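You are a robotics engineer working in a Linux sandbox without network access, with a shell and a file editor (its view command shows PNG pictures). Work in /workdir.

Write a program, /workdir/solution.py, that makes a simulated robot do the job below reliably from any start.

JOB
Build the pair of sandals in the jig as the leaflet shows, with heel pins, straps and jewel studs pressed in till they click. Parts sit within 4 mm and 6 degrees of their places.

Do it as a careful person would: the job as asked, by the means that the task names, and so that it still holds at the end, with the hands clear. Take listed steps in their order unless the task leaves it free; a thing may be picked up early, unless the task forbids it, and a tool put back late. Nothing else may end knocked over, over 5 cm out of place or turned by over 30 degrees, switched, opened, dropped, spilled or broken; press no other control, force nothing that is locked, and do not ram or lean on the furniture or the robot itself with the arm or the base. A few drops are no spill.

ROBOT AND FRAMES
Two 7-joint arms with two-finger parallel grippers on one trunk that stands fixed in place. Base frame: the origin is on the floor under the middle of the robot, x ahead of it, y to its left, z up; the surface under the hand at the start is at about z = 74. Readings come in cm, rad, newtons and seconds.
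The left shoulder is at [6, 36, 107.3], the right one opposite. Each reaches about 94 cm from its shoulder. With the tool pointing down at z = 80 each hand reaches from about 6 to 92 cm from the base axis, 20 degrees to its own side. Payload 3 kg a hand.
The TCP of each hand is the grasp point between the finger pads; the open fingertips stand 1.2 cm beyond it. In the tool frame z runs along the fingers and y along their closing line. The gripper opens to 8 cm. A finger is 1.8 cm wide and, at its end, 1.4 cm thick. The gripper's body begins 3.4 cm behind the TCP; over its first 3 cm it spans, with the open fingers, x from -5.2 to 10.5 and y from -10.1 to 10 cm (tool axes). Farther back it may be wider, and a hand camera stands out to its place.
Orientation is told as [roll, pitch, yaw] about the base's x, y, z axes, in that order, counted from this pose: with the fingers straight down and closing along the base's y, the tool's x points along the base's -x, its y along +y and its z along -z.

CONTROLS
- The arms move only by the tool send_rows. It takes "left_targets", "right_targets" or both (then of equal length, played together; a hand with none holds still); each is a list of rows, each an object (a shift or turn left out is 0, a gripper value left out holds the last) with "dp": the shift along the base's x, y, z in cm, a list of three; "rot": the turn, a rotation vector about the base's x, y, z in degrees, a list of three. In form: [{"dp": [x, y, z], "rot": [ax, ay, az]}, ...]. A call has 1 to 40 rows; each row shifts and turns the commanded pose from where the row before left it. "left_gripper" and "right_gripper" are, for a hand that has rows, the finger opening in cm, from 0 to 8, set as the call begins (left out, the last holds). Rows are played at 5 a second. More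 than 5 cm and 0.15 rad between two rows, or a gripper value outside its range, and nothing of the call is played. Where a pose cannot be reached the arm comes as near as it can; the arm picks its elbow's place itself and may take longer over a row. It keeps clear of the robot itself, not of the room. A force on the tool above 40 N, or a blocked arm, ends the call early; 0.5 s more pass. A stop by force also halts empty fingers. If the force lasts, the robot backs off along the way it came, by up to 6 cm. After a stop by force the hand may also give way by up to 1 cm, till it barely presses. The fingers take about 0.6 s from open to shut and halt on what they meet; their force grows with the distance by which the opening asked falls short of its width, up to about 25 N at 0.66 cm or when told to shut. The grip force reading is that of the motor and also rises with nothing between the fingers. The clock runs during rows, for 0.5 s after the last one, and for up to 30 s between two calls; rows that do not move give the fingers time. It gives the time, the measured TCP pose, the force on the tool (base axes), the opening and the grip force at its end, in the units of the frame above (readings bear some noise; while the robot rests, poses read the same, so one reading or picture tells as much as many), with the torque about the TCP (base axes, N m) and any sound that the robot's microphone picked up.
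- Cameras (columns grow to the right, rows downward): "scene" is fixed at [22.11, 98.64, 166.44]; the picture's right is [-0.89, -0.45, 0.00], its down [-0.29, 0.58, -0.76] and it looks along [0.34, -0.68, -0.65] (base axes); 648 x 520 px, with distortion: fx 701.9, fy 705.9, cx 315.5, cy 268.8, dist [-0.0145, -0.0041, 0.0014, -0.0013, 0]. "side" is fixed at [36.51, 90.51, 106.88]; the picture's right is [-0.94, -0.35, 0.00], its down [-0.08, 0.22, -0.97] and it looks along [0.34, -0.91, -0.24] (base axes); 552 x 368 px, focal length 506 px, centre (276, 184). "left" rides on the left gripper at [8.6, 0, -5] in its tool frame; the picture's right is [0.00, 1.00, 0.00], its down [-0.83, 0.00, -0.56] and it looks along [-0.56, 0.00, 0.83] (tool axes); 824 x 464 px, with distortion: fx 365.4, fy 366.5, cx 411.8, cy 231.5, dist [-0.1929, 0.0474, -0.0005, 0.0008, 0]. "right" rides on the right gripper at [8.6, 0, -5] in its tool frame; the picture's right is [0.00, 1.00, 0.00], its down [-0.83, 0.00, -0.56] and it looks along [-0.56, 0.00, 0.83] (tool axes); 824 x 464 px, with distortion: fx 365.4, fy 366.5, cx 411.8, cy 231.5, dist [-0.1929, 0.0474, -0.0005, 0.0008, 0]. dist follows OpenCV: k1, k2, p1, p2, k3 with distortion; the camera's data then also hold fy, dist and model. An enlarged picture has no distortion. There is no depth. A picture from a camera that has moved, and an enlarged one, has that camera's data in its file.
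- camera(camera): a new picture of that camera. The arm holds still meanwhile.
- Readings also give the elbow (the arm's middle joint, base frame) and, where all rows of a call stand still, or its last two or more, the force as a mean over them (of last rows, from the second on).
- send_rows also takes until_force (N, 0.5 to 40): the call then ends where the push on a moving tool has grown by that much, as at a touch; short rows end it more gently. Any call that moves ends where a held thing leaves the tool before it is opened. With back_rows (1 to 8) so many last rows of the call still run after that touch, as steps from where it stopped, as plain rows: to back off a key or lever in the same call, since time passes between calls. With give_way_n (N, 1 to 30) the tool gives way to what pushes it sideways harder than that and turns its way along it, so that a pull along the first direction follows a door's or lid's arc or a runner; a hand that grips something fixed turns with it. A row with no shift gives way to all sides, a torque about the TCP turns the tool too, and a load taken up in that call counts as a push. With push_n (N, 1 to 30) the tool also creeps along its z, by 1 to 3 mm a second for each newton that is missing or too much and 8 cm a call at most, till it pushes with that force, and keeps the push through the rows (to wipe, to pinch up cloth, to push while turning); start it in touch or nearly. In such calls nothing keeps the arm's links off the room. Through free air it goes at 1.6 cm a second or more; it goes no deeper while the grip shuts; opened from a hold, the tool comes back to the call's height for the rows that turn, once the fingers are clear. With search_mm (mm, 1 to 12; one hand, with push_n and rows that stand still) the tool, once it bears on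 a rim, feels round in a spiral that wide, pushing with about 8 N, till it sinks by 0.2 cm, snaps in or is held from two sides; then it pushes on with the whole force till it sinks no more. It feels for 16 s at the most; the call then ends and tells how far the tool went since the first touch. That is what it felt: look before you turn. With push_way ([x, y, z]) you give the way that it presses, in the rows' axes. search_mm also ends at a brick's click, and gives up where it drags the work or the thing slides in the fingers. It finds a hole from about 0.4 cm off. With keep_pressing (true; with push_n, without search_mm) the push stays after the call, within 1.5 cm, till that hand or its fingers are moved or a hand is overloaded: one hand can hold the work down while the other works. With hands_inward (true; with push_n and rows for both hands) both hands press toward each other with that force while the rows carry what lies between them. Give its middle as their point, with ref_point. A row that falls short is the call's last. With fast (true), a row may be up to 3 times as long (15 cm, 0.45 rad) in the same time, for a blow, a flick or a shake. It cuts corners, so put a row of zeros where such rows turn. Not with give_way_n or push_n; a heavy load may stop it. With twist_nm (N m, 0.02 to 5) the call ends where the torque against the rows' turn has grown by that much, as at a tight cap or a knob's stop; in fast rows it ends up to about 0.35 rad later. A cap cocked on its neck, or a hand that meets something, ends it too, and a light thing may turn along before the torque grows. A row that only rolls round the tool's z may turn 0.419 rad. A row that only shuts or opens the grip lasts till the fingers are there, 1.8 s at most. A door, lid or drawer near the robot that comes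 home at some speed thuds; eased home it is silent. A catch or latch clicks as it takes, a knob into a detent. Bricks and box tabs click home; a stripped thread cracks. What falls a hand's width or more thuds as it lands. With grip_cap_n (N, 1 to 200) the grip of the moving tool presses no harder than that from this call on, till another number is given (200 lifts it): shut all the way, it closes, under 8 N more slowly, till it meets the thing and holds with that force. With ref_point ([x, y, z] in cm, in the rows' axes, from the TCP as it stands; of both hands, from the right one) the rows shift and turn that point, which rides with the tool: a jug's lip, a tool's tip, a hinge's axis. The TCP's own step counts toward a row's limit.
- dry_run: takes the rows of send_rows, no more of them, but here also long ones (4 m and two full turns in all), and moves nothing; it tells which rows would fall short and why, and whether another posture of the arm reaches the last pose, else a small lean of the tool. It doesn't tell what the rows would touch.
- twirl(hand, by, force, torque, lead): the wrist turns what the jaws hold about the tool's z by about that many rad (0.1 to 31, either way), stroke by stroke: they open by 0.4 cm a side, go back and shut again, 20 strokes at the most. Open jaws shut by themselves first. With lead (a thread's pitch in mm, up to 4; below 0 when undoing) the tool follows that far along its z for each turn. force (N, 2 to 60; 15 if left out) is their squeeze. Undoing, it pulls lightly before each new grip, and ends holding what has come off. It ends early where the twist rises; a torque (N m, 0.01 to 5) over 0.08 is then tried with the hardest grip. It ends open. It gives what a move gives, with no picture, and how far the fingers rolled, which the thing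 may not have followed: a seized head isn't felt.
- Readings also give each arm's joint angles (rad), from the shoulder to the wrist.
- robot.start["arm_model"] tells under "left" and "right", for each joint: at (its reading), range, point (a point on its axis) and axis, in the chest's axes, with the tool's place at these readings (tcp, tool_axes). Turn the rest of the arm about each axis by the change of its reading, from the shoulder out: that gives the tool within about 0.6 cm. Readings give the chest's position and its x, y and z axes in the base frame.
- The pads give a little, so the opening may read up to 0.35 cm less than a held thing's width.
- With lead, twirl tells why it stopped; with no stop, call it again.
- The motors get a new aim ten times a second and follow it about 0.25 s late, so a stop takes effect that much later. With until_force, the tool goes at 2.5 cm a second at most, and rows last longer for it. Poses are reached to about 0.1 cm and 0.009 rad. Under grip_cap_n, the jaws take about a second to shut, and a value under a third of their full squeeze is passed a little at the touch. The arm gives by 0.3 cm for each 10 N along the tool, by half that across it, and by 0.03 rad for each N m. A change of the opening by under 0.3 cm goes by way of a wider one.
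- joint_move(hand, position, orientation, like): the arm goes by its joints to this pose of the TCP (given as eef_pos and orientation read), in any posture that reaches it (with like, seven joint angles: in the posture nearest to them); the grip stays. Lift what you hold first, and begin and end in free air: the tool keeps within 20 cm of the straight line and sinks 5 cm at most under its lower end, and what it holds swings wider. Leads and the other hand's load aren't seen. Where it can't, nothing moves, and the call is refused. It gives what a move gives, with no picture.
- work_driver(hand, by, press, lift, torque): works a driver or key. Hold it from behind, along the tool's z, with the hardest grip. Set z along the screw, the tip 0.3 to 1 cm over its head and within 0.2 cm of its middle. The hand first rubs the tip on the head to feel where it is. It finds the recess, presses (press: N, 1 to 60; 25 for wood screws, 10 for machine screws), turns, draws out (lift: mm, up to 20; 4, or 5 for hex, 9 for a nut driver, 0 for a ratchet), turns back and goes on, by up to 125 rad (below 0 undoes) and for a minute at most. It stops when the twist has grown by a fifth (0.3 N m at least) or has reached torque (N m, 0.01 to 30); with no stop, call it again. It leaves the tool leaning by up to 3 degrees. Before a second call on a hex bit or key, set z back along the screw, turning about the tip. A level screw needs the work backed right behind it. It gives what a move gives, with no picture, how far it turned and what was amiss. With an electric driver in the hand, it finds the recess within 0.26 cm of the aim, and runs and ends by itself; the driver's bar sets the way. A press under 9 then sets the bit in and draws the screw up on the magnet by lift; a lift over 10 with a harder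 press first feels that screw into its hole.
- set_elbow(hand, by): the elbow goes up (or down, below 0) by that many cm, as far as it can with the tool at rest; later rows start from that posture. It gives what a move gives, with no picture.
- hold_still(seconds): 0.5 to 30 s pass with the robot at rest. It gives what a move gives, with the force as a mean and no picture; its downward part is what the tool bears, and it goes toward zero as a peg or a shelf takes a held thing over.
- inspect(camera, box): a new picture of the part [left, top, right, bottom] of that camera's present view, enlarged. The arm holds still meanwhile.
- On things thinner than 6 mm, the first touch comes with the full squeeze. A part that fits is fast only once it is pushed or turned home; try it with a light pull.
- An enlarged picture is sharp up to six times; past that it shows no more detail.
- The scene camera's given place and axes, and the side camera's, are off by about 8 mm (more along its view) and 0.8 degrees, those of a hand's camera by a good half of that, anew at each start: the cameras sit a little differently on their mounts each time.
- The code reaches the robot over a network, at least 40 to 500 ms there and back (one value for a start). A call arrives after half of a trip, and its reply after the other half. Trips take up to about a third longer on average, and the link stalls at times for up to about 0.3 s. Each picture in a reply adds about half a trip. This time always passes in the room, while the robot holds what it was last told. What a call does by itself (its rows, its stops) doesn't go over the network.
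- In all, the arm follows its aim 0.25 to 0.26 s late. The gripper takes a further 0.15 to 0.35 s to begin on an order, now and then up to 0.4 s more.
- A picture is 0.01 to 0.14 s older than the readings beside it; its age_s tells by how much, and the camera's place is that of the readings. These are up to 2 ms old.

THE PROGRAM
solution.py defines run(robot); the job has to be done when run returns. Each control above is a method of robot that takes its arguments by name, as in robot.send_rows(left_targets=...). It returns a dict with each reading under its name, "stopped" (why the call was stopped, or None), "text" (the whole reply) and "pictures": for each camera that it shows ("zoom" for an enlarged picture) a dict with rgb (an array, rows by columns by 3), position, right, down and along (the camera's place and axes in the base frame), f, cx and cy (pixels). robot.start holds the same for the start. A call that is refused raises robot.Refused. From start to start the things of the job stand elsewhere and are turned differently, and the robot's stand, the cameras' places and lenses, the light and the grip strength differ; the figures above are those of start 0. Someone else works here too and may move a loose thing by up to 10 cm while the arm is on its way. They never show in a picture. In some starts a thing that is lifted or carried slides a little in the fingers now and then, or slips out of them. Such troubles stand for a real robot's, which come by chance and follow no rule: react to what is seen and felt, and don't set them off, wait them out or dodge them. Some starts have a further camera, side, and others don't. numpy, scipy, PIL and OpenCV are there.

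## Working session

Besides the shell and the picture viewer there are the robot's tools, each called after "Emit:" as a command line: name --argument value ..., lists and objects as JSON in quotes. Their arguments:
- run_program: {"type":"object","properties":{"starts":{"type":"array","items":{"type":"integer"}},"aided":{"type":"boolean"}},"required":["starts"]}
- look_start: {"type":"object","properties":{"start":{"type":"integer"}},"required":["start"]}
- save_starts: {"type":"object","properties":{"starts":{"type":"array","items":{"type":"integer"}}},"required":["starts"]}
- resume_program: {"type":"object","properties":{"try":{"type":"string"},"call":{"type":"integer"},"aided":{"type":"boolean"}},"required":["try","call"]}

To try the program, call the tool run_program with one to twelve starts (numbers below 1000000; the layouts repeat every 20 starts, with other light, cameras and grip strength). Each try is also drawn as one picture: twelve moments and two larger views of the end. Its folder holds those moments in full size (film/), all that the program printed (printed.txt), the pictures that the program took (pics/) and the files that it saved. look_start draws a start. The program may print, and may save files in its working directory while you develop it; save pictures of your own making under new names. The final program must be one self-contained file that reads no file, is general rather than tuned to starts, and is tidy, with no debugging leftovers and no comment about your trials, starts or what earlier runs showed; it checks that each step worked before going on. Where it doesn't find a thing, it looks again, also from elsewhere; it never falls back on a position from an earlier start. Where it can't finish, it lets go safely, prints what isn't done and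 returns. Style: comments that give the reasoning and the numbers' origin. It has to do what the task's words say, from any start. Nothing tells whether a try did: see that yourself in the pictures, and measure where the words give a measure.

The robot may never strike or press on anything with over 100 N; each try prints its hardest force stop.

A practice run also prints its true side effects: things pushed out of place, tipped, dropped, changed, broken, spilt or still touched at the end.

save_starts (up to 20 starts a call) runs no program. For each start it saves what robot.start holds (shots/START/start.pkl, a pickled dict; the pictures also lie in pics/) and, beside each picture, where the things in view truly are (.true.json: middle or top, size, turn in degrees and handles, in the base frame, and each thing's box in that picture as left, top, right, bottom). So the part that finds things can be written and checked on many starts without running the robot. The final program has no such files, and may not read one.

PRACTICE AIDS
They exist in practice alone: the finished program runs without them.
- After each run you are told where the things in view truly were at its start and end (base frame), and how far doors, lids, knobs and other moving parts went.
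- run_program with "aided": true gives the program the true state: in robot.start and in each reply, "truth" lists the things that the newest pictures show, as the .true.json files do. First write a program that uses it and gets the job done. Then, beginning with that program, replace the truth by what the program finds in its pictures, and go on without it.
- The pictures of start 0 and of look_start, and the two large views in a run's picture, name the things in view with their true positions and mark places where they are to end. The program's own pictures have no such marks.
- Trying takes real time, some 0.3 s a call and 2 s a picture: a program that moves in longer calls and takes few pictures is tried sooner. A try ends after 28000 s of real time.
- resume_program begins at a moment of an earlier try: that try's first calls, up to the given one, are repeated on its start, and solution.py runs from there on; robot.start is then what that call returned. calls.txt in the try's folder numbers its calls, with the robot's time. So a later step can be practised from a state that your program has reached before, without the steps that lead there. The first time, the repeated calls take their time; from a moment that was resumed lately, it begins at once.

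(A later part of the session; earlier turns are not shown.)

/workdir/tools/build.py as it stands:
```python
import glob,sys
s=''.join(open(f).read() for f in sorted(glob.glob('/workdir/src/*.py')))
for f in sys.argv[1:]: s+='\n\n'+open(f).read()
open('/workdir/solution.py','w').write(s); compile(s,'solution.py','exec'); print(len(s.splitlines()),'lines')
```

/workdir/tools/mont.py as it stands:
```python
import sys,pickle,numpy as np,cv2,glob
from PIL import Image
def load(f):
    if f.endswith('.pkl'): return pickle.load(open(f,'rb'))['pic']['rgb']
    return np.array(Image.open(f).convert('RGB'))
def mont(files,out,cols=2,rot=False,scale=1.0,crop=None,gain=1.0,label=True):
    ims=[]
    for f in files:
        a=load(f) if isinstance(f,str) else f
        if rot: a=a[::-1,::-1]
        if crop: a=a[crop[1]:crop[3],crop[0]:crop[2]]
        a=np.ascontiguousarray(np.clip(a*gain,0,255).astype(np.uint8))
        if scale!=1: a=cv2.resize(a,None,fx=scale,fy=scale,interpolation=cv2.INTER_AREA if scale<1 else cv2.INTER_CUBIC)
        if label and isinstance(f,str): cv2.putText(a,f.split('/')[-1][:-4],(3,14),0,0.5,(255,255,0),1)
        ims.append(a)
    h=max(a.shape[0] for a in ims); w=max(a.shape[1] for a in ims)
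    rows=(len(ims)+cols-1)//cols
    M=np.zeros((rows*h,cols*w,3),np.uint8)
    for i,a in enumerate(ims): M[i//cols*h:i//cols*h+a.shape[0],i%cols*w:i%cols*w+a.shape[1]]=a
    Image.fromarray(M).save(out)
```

```bash
cd /workdir && cat src/c_vision.py
```

```text
# ---------------------------------------------------------------- pictures

def colour_tables():
    """For each colour its chance, 0 to 255, over a grid of 64 x 64 x 64 tints."""
    tints = np.indices((64, 64, 64), np.float32).reshape(3, -1).T * TINT_STEP + TINT_LOW
    odds = {name: np.exp(-0.5 * (((tints - mean) / spread) ** 2).sum(axis=1)) / np.prod(spread)
            for name, (mean, spread) in COLOURS.items()}
    total = sum(odds.values()) + 2      # the 2 is a floor for colours of no class
    return {name: np.uint8(255 * value / total) for name, value in odds.items()}


TINT_LOW, TINT_STEP = np.float32([-0.7, -0.5, 2.6]), np.float32([0.021, 0.024, 0.05])
CHANCES = colour_tables()


class View:
    """A pinhole picture and where it was taken from."""

    def __init__(self, picture, hand=None, mount=np.eye(4), cast=np.zeros(3)):
        self.hand, self.cast = hand, cast
        self.f, self.cx, self.cy = picture["f"], picture["cx"], picture["cy"]
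        self.rgb = picture["rgb"]
        self.valid = np.ones(self.rgb.shape[:2], np.uint8)
        if "dist" in picture:
            self.straighten(picture)
        u, _, vt = np.linalg.svd(np.array([picture["right"], picture["down"], picture["along"]]).T)
        self.told = pose(picture["position"], u @ vt)
        self.pose = self.told @ mount
        self.screens = np.zeros((0, 3, 3))      # triangles, in the camera's frame, that block its sight
        self.levels, self.coats, self.votes = {}, {}, None

    def straighten(self, picture):
        """Takes the lens's distortion out; the picture grows so as to keep its corners."""
        height, width = self.rgb.shape[:2]
        size = (int(width * 1.25), int(height * 1.2))
        old = np.array([[self.f, 0, self.cx], [0, picture["fy"], self.cy], [0, 0, 1]])
        self.cx, self.cy = size[0] / 2, size[1] / 2
        new = np.array([[self.f, 0, self.cx], [0, self.f, self.cy], [0, 0, 1]])
        maps = cv2.initUndistortRectifyMap(old, np.array(picture["dist"]), None, new, size, cv2.CV_32FC1)
        self.rgb = cv2.remap(self.rgb, *maps, cv2.INTER_CUBIC, borderMode=cv2.BORDER_REPLICATE)
        self.valid = cv2.erode(cv2.remap(self.valid, *maps, cv2.INTER_NEAREST), np.ones((5, 5)))

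    def seen_from(self, frame):
        """The same picture with its pose told in another frame, such as a hand's."""
        other = copy.copy(self)
        other.pose = inverse(frame) @ self.pose
        return other

    def local(self, points):
        return (points - self.pose[:3, 3]) @ self.pose[:3, :3]

    def pixels(self, local):
        return local[..., :2] / np.maximum(local[..., 2:], 0.5) * self.f + [self.cx, self.cy]

    def project(self, points):
        return self.pixels(self.local(points))

    def rays(self, pixels):
        pixels = np.asarray(pixels, float)
        flat = (pixels - [self.cx, self.cy]) / self.f
        return unit(np.concatenate([flat, np.ones_like(flat[..., :1])], axis=-1) @ self.pose[:3, :3].T)

    def look_up(self, image, pixels, outside=0):
        """Values of a one-channel image of this picture's size at these pixels."""
        column, row = np.rint(pixels[..., 0]).astype(int), np.rint(pixels[..., 1]).astype(int)
        inside = (column >= 0) & (column < image.shape[1]) & (row >= 0) & (row < image.shape[0])
        return np.where(inside, image[row * inside, column * inside], outside)

    def shows(self, points):
        local = self.local(np.asarray(points))
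        return (local[..., 2] > 2) & (self.look_up(self.valid, self.pixels(local)) > 0)

    def tints(self):
        """Each pixel's two colour ratios and brightness, with the camera's cast taken out."""
        r, g, b = np.log(cv2.GaussianBlur(self.rgb, (0, 0), 0.8) + np.float32(8)).transpose(2, 0, 1)
        return np.stack([r - g, g - b, (r + g + b) / 3], axis=-1) - np.float32(self.cast)

    def off_colour(self):
        """By how much the wood and the green table differ from their usual tints."""
        some = self.tints()[::4, ::4][self.valid[::4, ::4] > 0]
        off = np.vstack([some - COLOURS[name][0] for name in ("wood", "green")] + [np.zeros(3)])
        return np.median(off[(np.abs(off[:, :2]) < 0.12).all(axis=1)], axis=0)

    def coat(self, paint):
        """For each pixel the chance, 0 to 255, that it has one of these colours."""
        if not self.coats:
            bins = np.clip((self.tints() - TINT_LOW) / TINT_STEP + 0.5, 0, 63).astype(np.int32) @ np.int32([4096, 64, 1])
            self.coats.update({(name,): table[bins] for name, table in CHANCES.items()})
        if paint not in self.coats:
            self.coats[paint] = sum(self.coats[name, ] for name in paint)
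        return self.coats[paint]

    def steps(self, scale, within):
        """For each pixel, 0 to 1, whether a sharp step in colour lies near. scale is in pixels to a cm."""
        blur = max(0.6, 0.04 * scale)
        colours = np.log(cv2.GaussianBlur(self.rgb, (0, 0), blur) + np.float32(20))
        slope = np.hypot(cv2.Sobel(colours, -1, 1, 0), cv2.Sobel(colours, -1, 0, 1)).max(axis=2) * blur
        size = int(within * scale / 2) * 2 + 1
        return cv2.dilate(np.clip(slope / 0.25 - 0.5, 0, 1), np.ones((size, size)))

    def cover(self, groups, margin):
        """The pixels in or near the convex outline of one of these groups of points."""
        mask = np.zeros_like(self.valid)
        for points in groups:
            outline = cv2.convexHull(np.rint(self.project(points)).astype(np.int32))
            if self.local(points)[:, 2].min() > 0.5:
                cv2.polylines(cv2.fillConvexPoly(mask, outline, 1), [outline], True, 1, margin)
        return mask > 0

    def profiles(self, pixels, step):
        """Log colour at these pixels, smoothed to suit samples that lie step pixels apart.

        The logarithm gives an edge on a black part about the weight of one on a white part.
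        """
        level = int(np.clip(np.floor(np.log2(max(step, 1)) + 0.3), 0, 4))
        if level not in self.levels:
            image = self.rgb
            for _ in range(level):
                image = cv2.pyrDown(image)
            self.levels[level] = image if level else cv2.GaussianBlur(image, (0, 0), 0.6)
        colours = cv2.remap(self.levels[level], np.float32(pixels / 2 ** level), None, cv2.INTER_LINEAR,
                            borderMode=cv2.BORDER_REPLICATE)
        return np.log(colours + np.float32(20))

    def depths(self, triangles):
        """Depth of the nearest of these triangles and the screens, for every third pixel."""
        nearness = np.full(self.valid[::3, ::3].shape, 1e-3, np.float32)
        corners = np.concatenate([self.local(triangles), self.screens])
        rows, columns = np.indices(nearness.shape, np.float32) * 3
        for triangle in corners[(corners[..., 2].max(axis=1) > 1) & (np.linalg.det(corners) < -1e-6)]:
            outline = []        # what lies more than 1 cm before the camera
            for a, b in zip(triangle, np.roll(triangle, -1, axis=0)):
                outline += [a] * bool(a[2] > 1)
                if (a[2] > 1) != (b[2] > 1):
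                    outline.append(a + (b - a) * (1 - a[2]) / (b[2] - a[2]))
            spots = np.rint(self.pixels(np.array(outline)) / 3).astype(np.int32)
            low, high = np.maximum(spots.min(axis=0), 0), np.maximum(spots.max(axis=0) + 1, 0)
            window = np.s_[low[1]:high[1], low[0]:high[0]]
            if nearness[window].size:
                inside = cv2.fillConvexPoly(np.zeros(nearness[window].shape, np.uint8), spots - low, 1)
                a, b, c = np.linalg.solve(triangle, np.ones(3))
                plane = (a * (columns[window] - self.cx) + b * (rows[window] - self.cy)) / self.f + c
                nearness[window] = np.maximum(nearness[window], np.minimum(plane, 1 / max(triangle[:, 2].min(), 1)) * inside)
        return 1 / nearness

    def hides(self, points, triangles):
        """Which of the points lie behind one of the triangles or of this view's screens."""
        local = self.local(points)
        corners = np.concatenate([self.local(triangles), self.screens])
        corners = corners[(corners[..., 2].max(axis=1) > 1) & (np.linalg.det(corners) < -1e-9)]
        flat, spots = corners[..., :2] / np.maximum(corners[..., 2:], 1e-3), local[:, :2] / local[:, 2:]
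        low, high = flat.min(axis=1), flat.max(axis=1)
        near = (high > spots.min(axis=0)).all(axis=1) & (low < spots.max(axis=0)).all(axis=1)
        corners, low, high = corners[near], low[near], high[near]
        i, j = np.nonzero((spots[:, :1] > low[:, 0]) & (spots[:, :1] < high[:, 0])
                          & (spots[:, 1:] > low[:, 1]) & (spots[:, 1:] < high[:, 1]))
        # The point as a mix of the three corners: all shares positive and over 1 in sum is behind.
        shares = np.einsum("nk,nkc->nc", local[i], np.linalg.inv(corners)[j])
        behind = (shares.min(axis=1) > 0) & (shares.sum(axis=1) > 1 + 0.05 / local[i, 2])
        return np.bincount(i[behind], minlength=len(points)) > 0


class Edges:
    """The edge samples of a shape that one view should show, and where it does show them."""

    def __init__(self, view, shape, at, blockers=(), most=320):
        self.view, self.shape = view, shape
        sight = apply(inverse(at), view.pose[:3, 3]) - shape.edge
        front1, front2 = dots(sight, shape.normal1) > 0, dots(sight, shape.normal2) > 0
        wanted = (front1 != front2) | (front1 & shape.sharp)
        wanted &= np.abs(dots(unit(sight), shape.tangent)) < 0.93
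        index = np.nonzero(wanted & view.shows(apply(at, shape.edge)))[0]
        self.wanted = shape.length[wanted].sum()
        if len(index):
            lift = np.where(shape.mark[index], 0.25, 0.03)      # a hole's rim may lie down in a groove
            proud = shape.edge[index] + lift[:, None] * unit(shape.normal1[index] + shape.normal2[index])
            index = index[~view.hides(apply(at, proud), np.concatenate([apply(at, shape.triangles), *blockers]))]
        self.seen = shape.length[index].sum()
        self.index = index[::max(1, int(np.ceil(len(index) / most)))]
        self.contour = (front1 != front2)[self.index]
        self.outline = self.contour | shape.mark[self.index]
        # Across a contour, the way out of the shape lies between its two faces' normals.
        self.outward = (shape.normal1 + shape.normal2)[self.index]

    def search(self, at, reach):
        """Looks up to reach cm to both sides of each sample for the step in colour that is its edge."""
        view, steps = self.view, 8
        local = view.local(apply(at, self.shape.edge[self.index]))
        tangent = self.shape.tangent[self.index] @ at[:3, :3].T @ view.pose[:3, :3]
        pixels = view.pixels(local)
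        along = unit(view.pixels(local + 0.01 * tangent) - pixels)
        across = along[:, ::-1] * [1, -1]
        outward = view.pixels(local + 0.01 * self.outward @ at[:3, :3].T @ view.pose[:3, :3]) - pixels
        across *= np.where(dots(across, outward) < 0, -1, 1)[:, None]
        self.scale = view.f / np.median(local[:, 2])            # pixels to a cm
        step = max(0.8, reach * self.scale / steps)
        offsets = np.arange(-steps - 2, steps + 3) * step
        beside = min(1.5 * step + 1, 0.12 * self.scale)
        line = pixels[:, None] + offsets[:, None] * across[:, None]
        colours = sum(view.profiles(line + way * beside * along[:, None], step) for way in (-1, 0, 1)) / 3
        slope = np.sqrt((colours[:, 2:] - colours[:, :-2]) ** 2 @ np.ones(3))
        before, middle, after = slope[:, :-2], slope[:, 1:-1], slope[:, 2:]
        peak = (middle >= before) & (middle > after) & (middle > 0.035)
        nearness = np.exp(-0.5 * (np.arange(-steps, steps + 1) / (0.6 * steps)) ** 2)
        fitting = np.ones(middle.shape)
        if self.shape.paint and reach > 0.12:
            # In a wide search, favour a step that has the shape's own colour on its inner side only.
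            gap = max(step, 2.0)
            inner, outer = (view.look_up(view.coat(self.shape.paint), pixels[:, None] + (
                offsets[2:-2, None] + way * gap) * across[:, None]) / 255 for way in (-1, 1))
            fitting = np.where(self.contour[:, None], 0.25 + 0.75 * np.maximum(inner - outer, 0), 0.5)
        best = np.argmax(peak * np.minimum(middle, 0.6) ** 0.7 * nearness * fitting, axis=1)
        rows = np.arange(len(best))
        self.fitting = fitting[rows, best]
        b, m, a = before[rows, best], middle[rows, best], after[rows, best]
        offset = (best - steps + 0.5 * (b - a) / np.minimum(b - 2 * m + a, -1e-6) * peak[rows, best]) * step
        self.strength = m * peak[rows, best]
        # Each find is kept as the plane through the camera and the edge, in the camera's frame.
        found = (pixels + offset[:, None] * across - [view.cx, view.cy]) / view.f
        self.planes = unit(np.cross(np.c_[found, np.ones(len(found))], np.c_[along, np.zeros(len(found))]))

    def errors(self, at):
        """Sample points, the normals of their planes, and their distances from these planes."""
        points = apply(at, self.shape.edge[self.index])
        normals = self.planes @ self.view.pose[:3, :3].T
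        return points, normals, dots(points - self.view.pose[:3, 3], normals)

    def weights(self, errors, reach, ease=1):
        """Weak steps count less, and so do finds that disagree with the rest (Cauchy weights).

        A crease inside the outline is trusted only in a narrow search: in a wide one it is drawn to
        the stronger outline beside it. Neighbouring samples err alike, so a view counts as 40 at most.
        """
        spread = max(0.22 * reach, 0.6 / self.scale)
        trust = np.minimum(self.strength / 0.15, 1) * np.where(self.outline, 1, 0.15 if reach > 0.12 else 0.6)
        trust = trust * self.fitting * min(1, 40 / len(errors))
        return trust / (1 + (errors / spread / ease) ** 2) ** 2 / (spread + 0.01) ** 2

    def found(self, at):
        """The share of the outline that the picture shows within 0.04 cm, or 1.2 pixels."""
        close = np.abs(self.errors(at)[2]) < max(0.04, 1.2 / self.scale)
        return np.average(close * np.minimum(self.strength / 0.1, 1), weights=np.where(self.outline, 1, 0.2))


def twist_between(a, b, about):
    """The twist about a point that takes pose a to pose b."""
    return np.r_[apply(b @ inverse(a), about) - about, turn_between(a, b)]


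def slack(shift, degrees, axes=np.eye(3)):
    """Inverse covariance of a pose that is known to within so many cm and degrees, in these axes."""
    both = np.kron(np.eye(2), axes)
    return both @ np.diag(1 / np.r_[np.ones(3) * shift, np.radians(np.ones(3) * degrees)] ** 2) @ both.T


def fit(shape, at, views, reaches, known=slack(1.5, 20), blockers=(), about=None):
    """Moves a shape till its edges lie on those in the views, with ever narrower searches.

    Returns the pose, the share of its visible outline that was found, and the share that was visible.
    """
    start, finds = at, []
    about = apply(at, shape.centre) if about is None else about
    for number, reach in enumerate(reaches):
        if number % 2 == 0:
            finds = [Edges(view, shape, at, blockers) for view in views]
            finds = [e for e in finds if len(e.index) > 8]
        for edges in finds:
            edges.search(at, reach)
        for ease in (4, 2, 1.3, 1):
            normal, pull = known.copy(), known @ twist_between(start, at, about)
            for edges in finds:
                points, planes, errors = edges.errors(at)
                slopes = np.c_[planes, np.cross(points - about, planes)]
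                weighted = slopes * edges.weights(errors, reach, ease)[:, None]
                normal += weighted.T @ slopes
                pull += weighted.T @ errors
            at = twisted(at, -np.linalg.solve(normal, pull), about)
    if not finds:
        return start, 0.0, 0.0
    seen = [e.seen for e in finds]
    return at, np.average([e.found(at) for e in finds], weights=seen), max(e.seen / e.wanted for e in finds)


# ---------------------------------------------------------------- the bench and the cameras' mounts

def find_bench(views, table):
    """Rough pose of the bench: the place and turn at which its plan best matches wood and green."""
    cell = 0.5
    x, y = np.meshgrid(np.arange(15, 115, cell), np.arange(-80, 80, cell), indexing="ij")
    ground = np.stack([x, y, np.full_like(x, table + 0.4)], axis=-1)
    votes = np.zeros(x.shape, np.float32)
    for view in views:
        r, g, b = np.log(cv2.blur(view.rgb, (3, 3)) + np.float32(10)).transpose(2, 0, 1)
        wooden = ((r > g + 0.06) & (g > b + 0.22)).astype(np.float32) - (g > r + 0.1)
        votes += view.look_up(wooden, view.project(ground)) * view.shows(ground)
    size, centre = 200, np.array([14.0, 0])
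    plan = np.zeros((size, size), np.float32)
    for solid, value in [(box(-8, 32, -40, 40, 0, 1), -1)] + [(s, 1) for s in WOOD]:
        corners = (solid[0, :, :2] - centre) / cell + size / 2
        cv2.fillPoly(plan, [np.rint(corners[:, ::-1]).astype(np.int32)], value)
    best = (-np.inf, None)
    for degrees in np.arange(-40, 41, 2.0):
        turned = cv2.warpAffine(plan, cv2.getRotationMatrix2D((size / 2, size / 2), degrees, 1), (size, size))
        match = cv2.filter2D(np.clip(votes, -1, 1), -1, turned, borderType=cv2.BORDER_CONSTANT)
        spot = np.unravel_index(match.argmax(), match.shape)
        if match[spot] > best[0]:
            rotation = turn(Z, degrees)
            best = (match[spot], pose([x[spot], y[spot], table] - rotation[:, :2] @ centre, rotation))
    return best[1], best[0] / np.abs(plan).sum()


def calibrate(views, bench, mount, reaches, blockers=()):
    """The bench's pose in one arm's readings, and how that arm's camera really sits on its mount.

    The bench gives the camera's aim; the open fingers, which are close by, give its place on the hand.
    """
    fingers = Shape(finger_solids(8), step=0.1)
    start, about = bench, apply(bench, BENCH.centre)
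    known = np.zeros((12, 12))
    known[:6, :6], known[6:, 6:] = slack((2, 2, 0.5), (0.3, 0.3, 3)), slack(0.6, 0.6)
    for reach in reaches:
        finds = []
        for view in views:
            tool = view.told @ inverse(CAMERA)
            view.pose = view.told @ mount
            view.screens = np.zeros((0, 3, 3))
            finds.append((Edges(view, fingers, tool), tool, min(reach, 0.6)))
            view.screens = view.local(apply(tool, fingers.triangles))
            finds.append((Edges(view, BENCH, bench, [apply(bench, b) for b in blockers], 500), None, reach))
        finds = [f for f in finds if len(f[0].index) > 8]
        for edges, tool, width in finds:
            edges.search(bench if tool is None else tool, width)
        for ease in (4, 2, 1.3, 1):
            off = np.r_[twist_between(start, bench, about), mount[:3, 3], turn_between(np.eye(4), mount)]
            normal, pull = known.copy(), known @ off
            for edges, tool, width in finds:
                points, planes, errors = edges.errors(bench if tool is None else tool)
                slopes = np.c_[np.c_[planes, np.cross(points - about, planes)] * (tool is None),
                               -edges.planes, -np.cross(edges.view.local(points), edges.planes)]
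                weighted = slopes * edges.weights(errors, width, ease)[:, None] * (4 if tool is None else 0.3)
                normal += weighted.T @ slopes
                pull += weighted.T @ errors
            step = -np.linalg.solve(normal, pull)
            bench, mount = twisted(bench, step[:6], about), mount @ twisted(np.eye(4), step[6:], np.zeros(3))
            for view in views:
                view.pose = view.told @ mount
    return bench, mount, np.mean([edges.found(bench) for edges, tool, _ in finds if tool is None])
```

```bash
cd /workdir && cat tools/x_dev.py tools/lg.sh tools/ov.py tools/dev.py tools/ed.py; ls tools runs
```

```text
# ======================= development wrapper (never in the final file)
import os as _os, json as _json, pickle as _pk, time as _time, traceback as _tb
try:
    import threadpoolctl as _tp; _tp.threadpool_limits(1)
except Exception: pass
cv2.setNumThreads(1)
np.set_printoptions(precision=2, suppress=True, linewidth=200)
_CFG = {}
class _D: calls = 0; t = 0; f = None; nview = 0; t0 = _time.time(); job = None
def _log(*a):
    _D.f.write('%4d %4.0f %4.0f ' % (_D.calls, _D.t, _time.time() - _D.t0) + ' '.join(str(x) for x in a) + '\n'); _D.f.flush()
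def _eul(M): return np.r_[M[:3, 3], Rotation.from_matrix(M[:3, :3]).as_euler('xyz', degrees=True)].round(2)
def _six(M): return np.r_[M[:3, 3], np.degrees(Rotation.from_matrix(M[:3, :3]).as_rotvec())].round(2)
class _Robot:
    def __init__(s, r): s._r = r; s.start = r.start; s.Refused = r.Refused
    def __getattr__(s, n):
        f = getattr(s._r, n)
        def g(**k):
            _D.calls += 1
            try: r = f(**k)
            except s._r.Refused as e: _log('   REFUSED', n, e); raise
            _D.t = r.get('time_s', _D.t)
            extra = {a: b for a, b in r.items() if a not in s._known and not a.startswith(('left', 'right')) and n != 'dry_run'}
            if n == 'send_rows':
                h = 'left' if 'left_targets' in k else 'right'
                if r['stopped'] or extra or any(x in k for x in ('until_force', 'push_n')) or _CFG.get('verbose'):
                    _log('      rows', h, len(k[h + '_targets']), {a: b for a, b in k.items() if 'targets' not in a}, 'stop:', r['stopped'] and r['stopped'].replace("; the commanded pose now lies on the row's line, as far along as the tool got", '').replace('the force on the tool changed by as much as was asked', 'TOUCH'), 'F', r[h + '_wrist_force'], 'op', r[h + '_opening'], {a: b for a, b in extra.items() if not a.startswith('stopped in')}, (r['text'].split('time_s')[0][-300:].strip(), r[h + '_eef_pos']) if 'push_n' in k else '')
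            if n == 'dry_run' and 'every row' not in r['text']: _log('      dry', r['text'])
            if r.get('truth'): s.truth = r['truth']
            return r
        return g
    _known = {'stopped', 'text', 'time_s', 'chest position', 'chest axes', 'truth', 'pictures'}
def _vid(v):
    if not hasattr(v, 'file'):
        _D.nview += 1; v.file = _os.path.abspath('v%03d.pkl' % _D.nview)
    if not _os.path.exists(v.file):
        d = dict(v.__dict__, levels={}, coats={}, votes=None); d['rgb'] = cv2.imencode('.png', v.rgb, [cv2.IMWRITE_PNG_COMPRESSION, 1])[1]; d['valid'] = np.packbits(v.valid)
        _pk.dump(d, open(v.file, 'wb'))
    return v.file
def _vload(f, cache={}):
    if f not in cache:
        v = View.__new__(View); v.__dict__.update(_pk.load(open(f, 'rb'))); v.rgb = cv2.imdecode(v.rgb, 1)
        v.valid = np.unpackbits(v.valid)[:v.rgb.size // 3].reshape(v.rgb.shape[:2]); cache[f] = v
    return cache[f]
def _pd(p): return dict({k: v for k, v in p.__dict__.items() if k != 'shape'}, views=[_vid(v) for v in p.views])
def _pl(d):
    p = Part(d['name'], d['at']); p.__dict__.update(d); p.views = [_vload(f) for f in d['views']]; return p
def _save(j):
    ix = j.bench.parts.index
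    d = dict(calls=_D.calls, start=j.link.robot.start, readings={k: v for k, v in j.link.readings.items() if k != 'pictures'}, leaf=j.bench.clutter[-1], parts=[_pd(p) for p in j.bench.parts],
             phantoms=[_pd(p) for p in j.bench.phantoms], job={k: v for k, v in j.__dict__.items() if k not in ('link', 'bench', 'arms', 'seats')},
             arms=[dict(base=a.base, mount=a.mount, cast=a.cast, offsets=a.offsets, pictured=a.pictured, load=a.load and (ix(a.load.part),) + tuple(a.load[1:])) for a in j.arms],
             seats=[dict({k: v for k, v in s.__dict__.items() if k not in ('step', 'support', 'nominal', 'earlier', 'usual')}, part=s.part and ix(s.part)) for s in j.seats])
    st = _os.path.abspath('start.pkl')
    if not _os.path.exists(st): _pk.dump(d['start'], open(st, 'wb'))
    d['start'] = st; _pk.dump(d, open('ck%04d.pkl' % _D.calls, 'wb'))
def _load(robot, f):
    d = _pk.load(open(f, 'rb')); robot.start = _pk.load(open(d['start'], 'rb'))
    global find_bench
    keep, find_bench = find_bench, lambda *a: (pose(), 1)
    j = Job(robot); find_bench = keep
    j.link.readings = d['readings']; j.bench.put_up(d['leaf']); j.__dict__.update(d['job'])
    j.bench.parts = [_pl(p) for p in d['parts']]; j.bench.phantoms = [_pl(p) for p in d['phantoms']]
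    for a, x in zip(j.arms, d['arms']):
        a.__dict__.update(x); a.load = x['load'] and Load(j.bench.parts[x['load'][0]], *x['load'][1:])
    for s, x in zip(j.seats, d['seats']):
        s.__dict__.update(x); s.part = None if x['part'] is None else j.bench.parts[x['part']]
    _D.calls = d['calls']; return j
def _hd(h): return '%s w%.1f/%.1f th%d lean%d yaw%d c%.1f' % (h.arm.hand[0], h.width, h.opening, angle(h.grip[:3, 2], -Z), angle(h.tool[:3, 2], -Z), _eul(h.tool @ pose(rotation=TOOL_DOWN))[5], h.cost)
def _wrap(cls, name, before=None, after=None):
    f = getattr(cls, name)
    def g(self, *a, **k):
        c = before(self, *a, **k) if before else None
        r = f(self, *a, **k)
        if after: after(self, r, c, *a, **k)
        return r
    setattr(cls, name, g)
class _Stop(Exception): pass
def _ck(j):
    _save(j)
    if sum(s.part is not None for s in j.seats) >= _CFG.get('seats', 99) or _D.setbacks >= _CFG.get('setbacks', 99) or _time.time() - _D.t0 > _CFG.get('seconds', 1e9): raise _Stop
def _items(name, items):
    _pk.dump(items, open('o%04d_%s.pkl' % (_D.calls, name), 'wb'))
def _install():
    _D.setbacks = 0
    global print
    _p = print
    def print(*a):
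        _log('##', *a); _D.setbacks += a[0].startswith('Setback')
        if not a[0].startswith('Done'): _p(_D.calls, *a)
    _wrap(Job, 'put_right', _ck)
    _wrap(Arm, 'look', None, lambda s, r, c, *a, **k: (setattr(_D, 'last', (getattr(_D, 'last', []) + [r])[-4:]), s.mount[0, 3] and _vid(r)))
    _wrap(Cell, 'calibrate', None, lambda s, r, c, v: _log('calibrated', [_vid(x)[-8:-4] for x in v][::21], [(_six(a.base), _six(a.mount)) for a in s.arms], 'leaf', s.bench.clutter[-1][0, :, 1].mean().round(1)))
    _wrap(Bench, 'search', lambda s, *a: len(s.parts), lambda s, r, c, v, lo, hi: _log('search', lo, hi, [_vid(x)[-8:-4] for x in v][-4:], ''.join('\n          + %s %s %.2f' % (p.name, _eul(p.at), p.score) for p in s.parts[c:]), 'missing', s.missing(), [(p.name, p.centre().round(), round(p.score, 2)) for p in r[:4]]))
    def ex(s, r, c, p):
        _log('examined', c, '->', p.name, _eul(p.at), '%.2f' % p.score, p in s.bench.parts, [_vid(v)[-8:-4] for v in _D.last[-3:]]); _items('examine', ([_vid(v) for v in p.views], [(p.name, p.at)]))
    _wrap(Cell, 'examine', lambda s, p: '%s %s %.2f' % (p.name, _eul(p.at), p.score), ex)
    _wrap(Job, 'carry_out', lambda s, p, pl, seat: _log('PLAN', p.name, _eul(p.at), '->', seat, '%.1f' % pl.cost, _hd(pl.pick), '|', _hd(pl.put), '' if pl.meeting is None else 'HANDOVER %s' % _eul(pl.meeting)))
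    def cf(s, r, c, p, arm):
        _log('   confirm', (_six(p.at @ inverse(c))[3:]), (p.at - c)[:3, 3]); _items('confirm', ([_vid(_D.last[-1])], [(p.name, p.at)]))
    _wrap(Worker, 'confirm', lambda s, p, arm: p.at.copy(), cf)
    _wrap(Worker, 'close_on', None, lambda s, r, c, p, h, t: _log('   closed', h.arm.read('opening'), 'of %.2f' % h.width, 'grip', h.arm.read('gripper_force'), 'off', _six(inverse(t) @ h.arm.tool())))
    def ml(s, r, c, arm, views, *a):
        _log('   load %.2f' % r, (arm.load.at - c)[:3, 3], _six(arm.load.at @ inverse(c))[3:], [_vid(v)[-8:-4] for v in views]); _items('load', ([_vid(v) for v in views], [(arm.load.part.name, arm.tool() @ arm.load.at)]))
    _wrap(Worker, 'measure_load', lambda s, arm, v, *a: arm.load.at.copy(), ml)
    def mb(s, r, c, seat, arm):
        sp = seat.support and seat.support.part
        _log('   support', _eul(sp.at) if sp else _six(seat.jig), 'part', _eul(arm.load.part.at)); _items('both', ([_vid(v) for v in r], [(arm.load.part.name, arm.load.part.at)] + ([(sp.name, sp.at)] if sp else [('jig', seat.jig)])))
    _wrap(Worker, 'measure_both', None, mb)
    _wrap(Worker, 'let_go', lambda s, arm, o: _log('   let go at', _eul(arm.tool() @ arm.load.at)))
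    def ins(s, r, c, seat, p):
        _log('   seat', np.round(seat.error(p), 2), _eul(p.at), 'wanted', _eul(seat.pose())); _items('seat', ([_vid(v) for v in p.views], [(p.name, p.at)]))
    _wrap(Worker, 'inspect_seat', None, ins)
    _wrap(Worker, 'press', None, lambda s, r, c, *a: _log('   pressed', s.link.clicks))
    if _CFG.get('verbose'):
        _wrap(Arm, 'follow', None, lambda s, r, c, path, *a, **k: path and _log('         arrival', _six(inverse(path[-1]) @ s.tool())))
    global fit
    _fit = fit
    if _CFG.get('fits'):
        def fit(shape, *a, **k):
            r = _fit(shape, *a, **k)
            who = __import__('sys')._getframe(1).f_code.co_name
            if who not in ('judge', 'find_leaflet'): _log('         fit', who, '%.2f %.2f' % r[1:])
            return r
_real_run = run
def run(robot):
    _CFG.update(_json.load(open('/workdir/devcfg.json'))); _D.f = open('log.txt', 'w'); _install(); robot = _Robot(robot)
    try:
        if _CFG.get('resume'):
            j = _load(robot, _CFG['resume'])
            if _CFG.get('code'): exec(open(_CFG['code']).read(), dict(globals(), j=j, robot=robot)); return
            j.work()
            for arm in j.arms: j.park(arm)
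        else: _real_run(robot)
    except _Stop: _log('stopped by config')
    except Exception: _log(_tb.format_exc()); print('CRASH', _tb.format_exc()[-600:])
    _log('end, cpu %.0f' % _time.process_time(), 'rss', __import__('resource').getrusage(0).ru_maxrss // 1000)
#!/bin/bash
# lg.sh RUN [from] [to] [v]: condensed log
f=$(ls -d /workdir/runs/$1*)/log.txt
if [ -z "$4" ]; then P='arrival|  fit |confirm|closed|^ +\+ |calibrated|rows .*stop: None.*\{\} *$|rows .*TOUCH.*\{\} *$'; else P='  fit |^ +\+ '; fi
awk -v a=${2:-0} -v b=${3:-99999} '($1+0>=a && $1+0<=b) || $1+0==0' $f | grep -Ev "$P" | sed -E 's/ +/ /g; s/^ ?([0-9]+) [0-9]+ [0-9]+/\1/; s/\[ /[/g; s/ \]/]/g' | cut -c1-${W:-190}
# usage: ov.py RUN pattern... : draws the saved overlays
from dev import *
exec(open('/workdir/tools/x_dev.py').read().split('_real_run')[0])
d=glob.glob('/workdir/runs/%s*'%sys.argv[1])[0]; ims=[]
for pat in sys.argv[2:]:
    if pat[0]=='v': ims.append(draw(_vload(d+'/'+pat+'.pkl'),[])); continue
    for f in sorted(glob.glob(d+'/o*%s*.pkl'%pat)):
        vs,items=ld(f)
        for v in vs[:int(os.environ.get('NV',2))]:
            v=_vload(v); it=[(JIG_SHAPE if n=='jig' else SHAPES[n],at) for n,at in items]
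            im=draw(v,it,blockers=[apply(a,s.triangles) for s,a in it]+[mesh(JIG+WOOD)]); cv2.putText(im,os.path.basename(f)[:-4]+' '+v.file[-8:-4],(5,22),0,.8,(255,255,0),2); ims.append(im)
mont(ims,'/workdir/view/a.png',int(os.environ.get('NC',2)))
print(len(ims))
import sys,pickle,glob,os,json,time
sys.path.insert(0,'/workdir/tools')
for _f in sorted(glob.glob('/workdir/src/*.py')): exec(compile(open(_f).read(),_f,'exec'))
from mont import mont
np.set_printoptions(precision=3,suppress=True,linewidth=200)
def mnt(x): return pose(x[:3],Rotation.from_rotvec(x[3:]).as_matrix())
def six(M): return np.r_[M[:3,3],np.degrees(Rotation.from_matrix(M[:3,:3]).as_rotvec())]
def eul(M): return np.r_[M[:3,3],Rotation.from_matrix(M[:3,:3]).as_euler('xyz',degrees=True)].round(2)
def ld(f): return pickle.load(open(f,'rb'))
def draw(v,items,up=1,rot=True,crop=None,gain=1.2,blockers=()):
    im=np.clip(cv2.resize(v.rgb,None,fx=up,fy=up,interpolation=cv2.INTER_CUBIC)*float(gain),0,255).astype(np.uint8); P=[]
    cols=[(255,0,255),(0,255,255),(255,255,0),(255,60,60)]
    for k,(shape,at) in enumerate(items):
        e=Edges(v,shape,at,blockers,most=5000); p=(v.project(apply(at,shape.edge[e.index]))+0.5)*up-0.5; P.append(p)
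        for q in p: cv2.circle(im,(int(round(q[0]*16)),int(round(q[1]*16))),10,cols[k%4],-1,cv2.LINE_AA,4)
    if crop:
        p=(v.project(apply(items[0][1],items[0][0].hull))+.5)*up-.5
        c=(p.min(0)+p.max(0))/2; w,h=crop; s=max(((p.max(0)-p.min(0))*1.4/[w,h]))
        M=np.array([[1/s,0,w/2-c[0]/s],[0,1/s,h/2-c[1]/s]]); im=cv2.warpAffine(im,M,(w,h),flags=cv2.INTER_AREA)
    return np.ascontiguousarray(im[::-1,::-1]) if rot else im
def survey_dir(s): return '/workdir/runs/%s_start%d/'%('007' if s<10 else '008',s)
_cal=ld('/workdir/view/cal.pkl') if os.path.exists('/workdir/view/cal.pkl') else {}
def survey(s):
    V=[]
    for h in HANDS:
        b,m=_cal[s,h]
        for i in range(6):
            v=View(ld(survey_dir(s)+'%s%d.pkl'%(h[0].upper(),i))['pic'],h,m); v.name='%s%d'%(h[0].upper(),i)
            v.screens=v.local(apply(v.told@inverse(CAMERA),mesh(finger_solids(8)))); v.pose=inverse(b)@v.pose; V.append(v)
    return V
def ortho(v,xr,yr,z=0,res=.08,step=5):
    x=np.arange(xr[1],xr[0],-res); y=np.arange(yr[1],yr[0],-res); XX,YY=np.meshgrid(x,y,indexing='ij')
    P=np.stack([XX,YY,0*XX+z],-1); uv=v.project(P).astype(np.float32)
    a=np.clip(cv2.remap(v.rgb,uv[...,0],uv[...,1],cv2.INTER_LINEAR)*1.2*v.shows(P)[...,None],0,255).astype(np.uint8); g=a.copy()
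    for t in np.arange(np.ceil(xr[0]/step)*step,xr[1],step):
        c=int((xr[1]-t)/res); cv2.line(g,(0,c),(len(y),c),(255,0,255),1); cv2.putText(a,'%g'%t,(2,c),0,.4,(255,255,0),1)
    for t in np.arange(np.ceil(yr[0]/step)*step,yr[1],step):
        c=int((yr[1]-t)/res); cv2.line(g,(c,0),(c,len(x)),(255,0,255),1); cv2.putText(a,'%g'%t,(c+2,12),0,.4,(255,255,0),1)
    return cv2.addWeighted(a,.7,g,.3,0)
TN={'heel tip':'heel tip','pegged heel':'heel','left slotted sole':'left sole','right slotted sole':'right sole','bent shank':'shank','left footbed':'left footbed','right footbed':'right footbed','padded heel pin':'pin','tall silver strap':'tall strap','low glitter strap':'low strap','jewel stud':'stud'}
Y0=[2,-3,7,12,-3,7,7,2,12,7,-3,7,7,2,-3,-3,12,7,7,7]
def truth(s):
    seen={}
    for f in sorted(glob.glob(f'/workdir/shots/{s}/pics/*.true.json')+glob.glob(f'/workdir/shots/{s+20}/pics/*.true.json')):
        for t in json.load(open(f))['things']: seen[t['name'],tuple(np.round(t['centre'][:2]))]=(TN[t['name']],np.array(t['centre'])-[52.6,Y0[s%20],74],t['yaw'],t['tilt'])
    return list(seen.values())
old_survey=survey
def mkview(d):
    v=View.__new__(View); v.votes=None; v.cast=np.zeros(3); v.__dict__.update(d); return v
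def survey(s):
    f=sorted(glob.glob('/workdir/runs/*_start%d/survey.pkl'%s))
    V=[mkview(x) for x in ld(f[-1])['views']] if f else old_survey(s)
    for h in HANDS:
        own=[v for v in V if v.hand==h]
        for v in own: v.cast=np.zeros(3)
        c=np.median([v.off_colour() for v in own],0)
        for v in own: v.cast=c
    return V
def world(s):
    d=ld('/workdir/view/world%d.pkl'%s); B=Bench(); B.put_up(d['leaf']); B.parts=[Part(*p) for p in d['parts']]; return B
def job(run,call=None):
    """The job as it stood at a checkpoint, with a robot that does nothing."""
    g=globals()
    if '_load' not in g: exec(open('/workdir/tools/x_dev.py').read().split('_real_run')[0],g)
    d=glob.glob('/workdir/runs/%s*'%run)[0]; fs=sorted(glob.glob(d+'/ck*.pkl'))
    class R: pass
    return g['_load'](R(),fs[-1] if call is None else [f for f in fs if int(f[-8:-4])<=call][-1])
def hd(h): return '%s w%.1f/%.1f th%d lean%d yaw%d c%.1f g%s'%(h.arm.hand[0],h.width,h.opening,angle(h.grip[:3,2],-Z),angle(h.tool[:3,2],-Z),eul(h.tool@pose(rotation=TOOL_DOWN))[5],h.cost,h.grip[:3,3].round(2))
def sub(f,a,b):
    f='/workdir/src/'+f+'.py' if '/' not in f else f
    s=open(f).read(); assert s.count(a)==1,(f,s.count(a),a); open(f,'w').write(s.replace(a,b))
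def between(f,a,b,new):
    f='/workdir/src/'+f+'.py' if '/' not in f else f
    s=open(f).read(); assert s.count(a)==1,(f,s.count(a),a); i=s.index(a); j=s.index(b,i+len(a)) if b else len(s); open(f,'w').write(s[:i]+new+s[j:])
runs:
002_start1
003_start0
004_start0
005_start0
007_start0
007_start1
007_start2
007_start3
007_start4
007_start5
007_start6
007_start7
007_start8
007_start9
008_start10
008_start11
008_start12
008_start13
008_start14
008_start15
008_start16
008_start17
008_start18
008_start19
009_start10
010_start22
010_start23
010_start25
010_start32
011_start21
012_start21
013_start21
013_start25
013_start26
013_start27
014_start21
015_start20
015_start24
015_start31
015_start33

tools:
ba.py
build.py
dev.py
e_prec.py
ed.py
grid.py
lg.sh
m_big.py
m_small.py
m_small2.py
mont.py
ov.py
sfit.py
t_cal.py
t_cast.py
t_clut.py
t_clut2.py
t_col.py
t_col2.py
t_dbg.py
t_det.py
t_ik.py
t_leaf.py
t_map.py
t_one.py
t_plan.py
t_prof.py
t_reach.py
t_sh.py
t_show.py
t_why.py
truth.py
x_dev.py
x_survey.py
xlib.py
```

```bash
cd /workdir && echo '{"setbacks":7,"verbose":1,"fits":1,"seconds":3600}' > devcfg.json && python tools/build.py tools/x_dev.py && wc -l solution.py && df -h /workdir | tail -1 && du -sh runs
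```

```text
2549 lines
2549 solution.py
/dev/vda        252G  3.5G   78G   5% /
1.8G	runs
```

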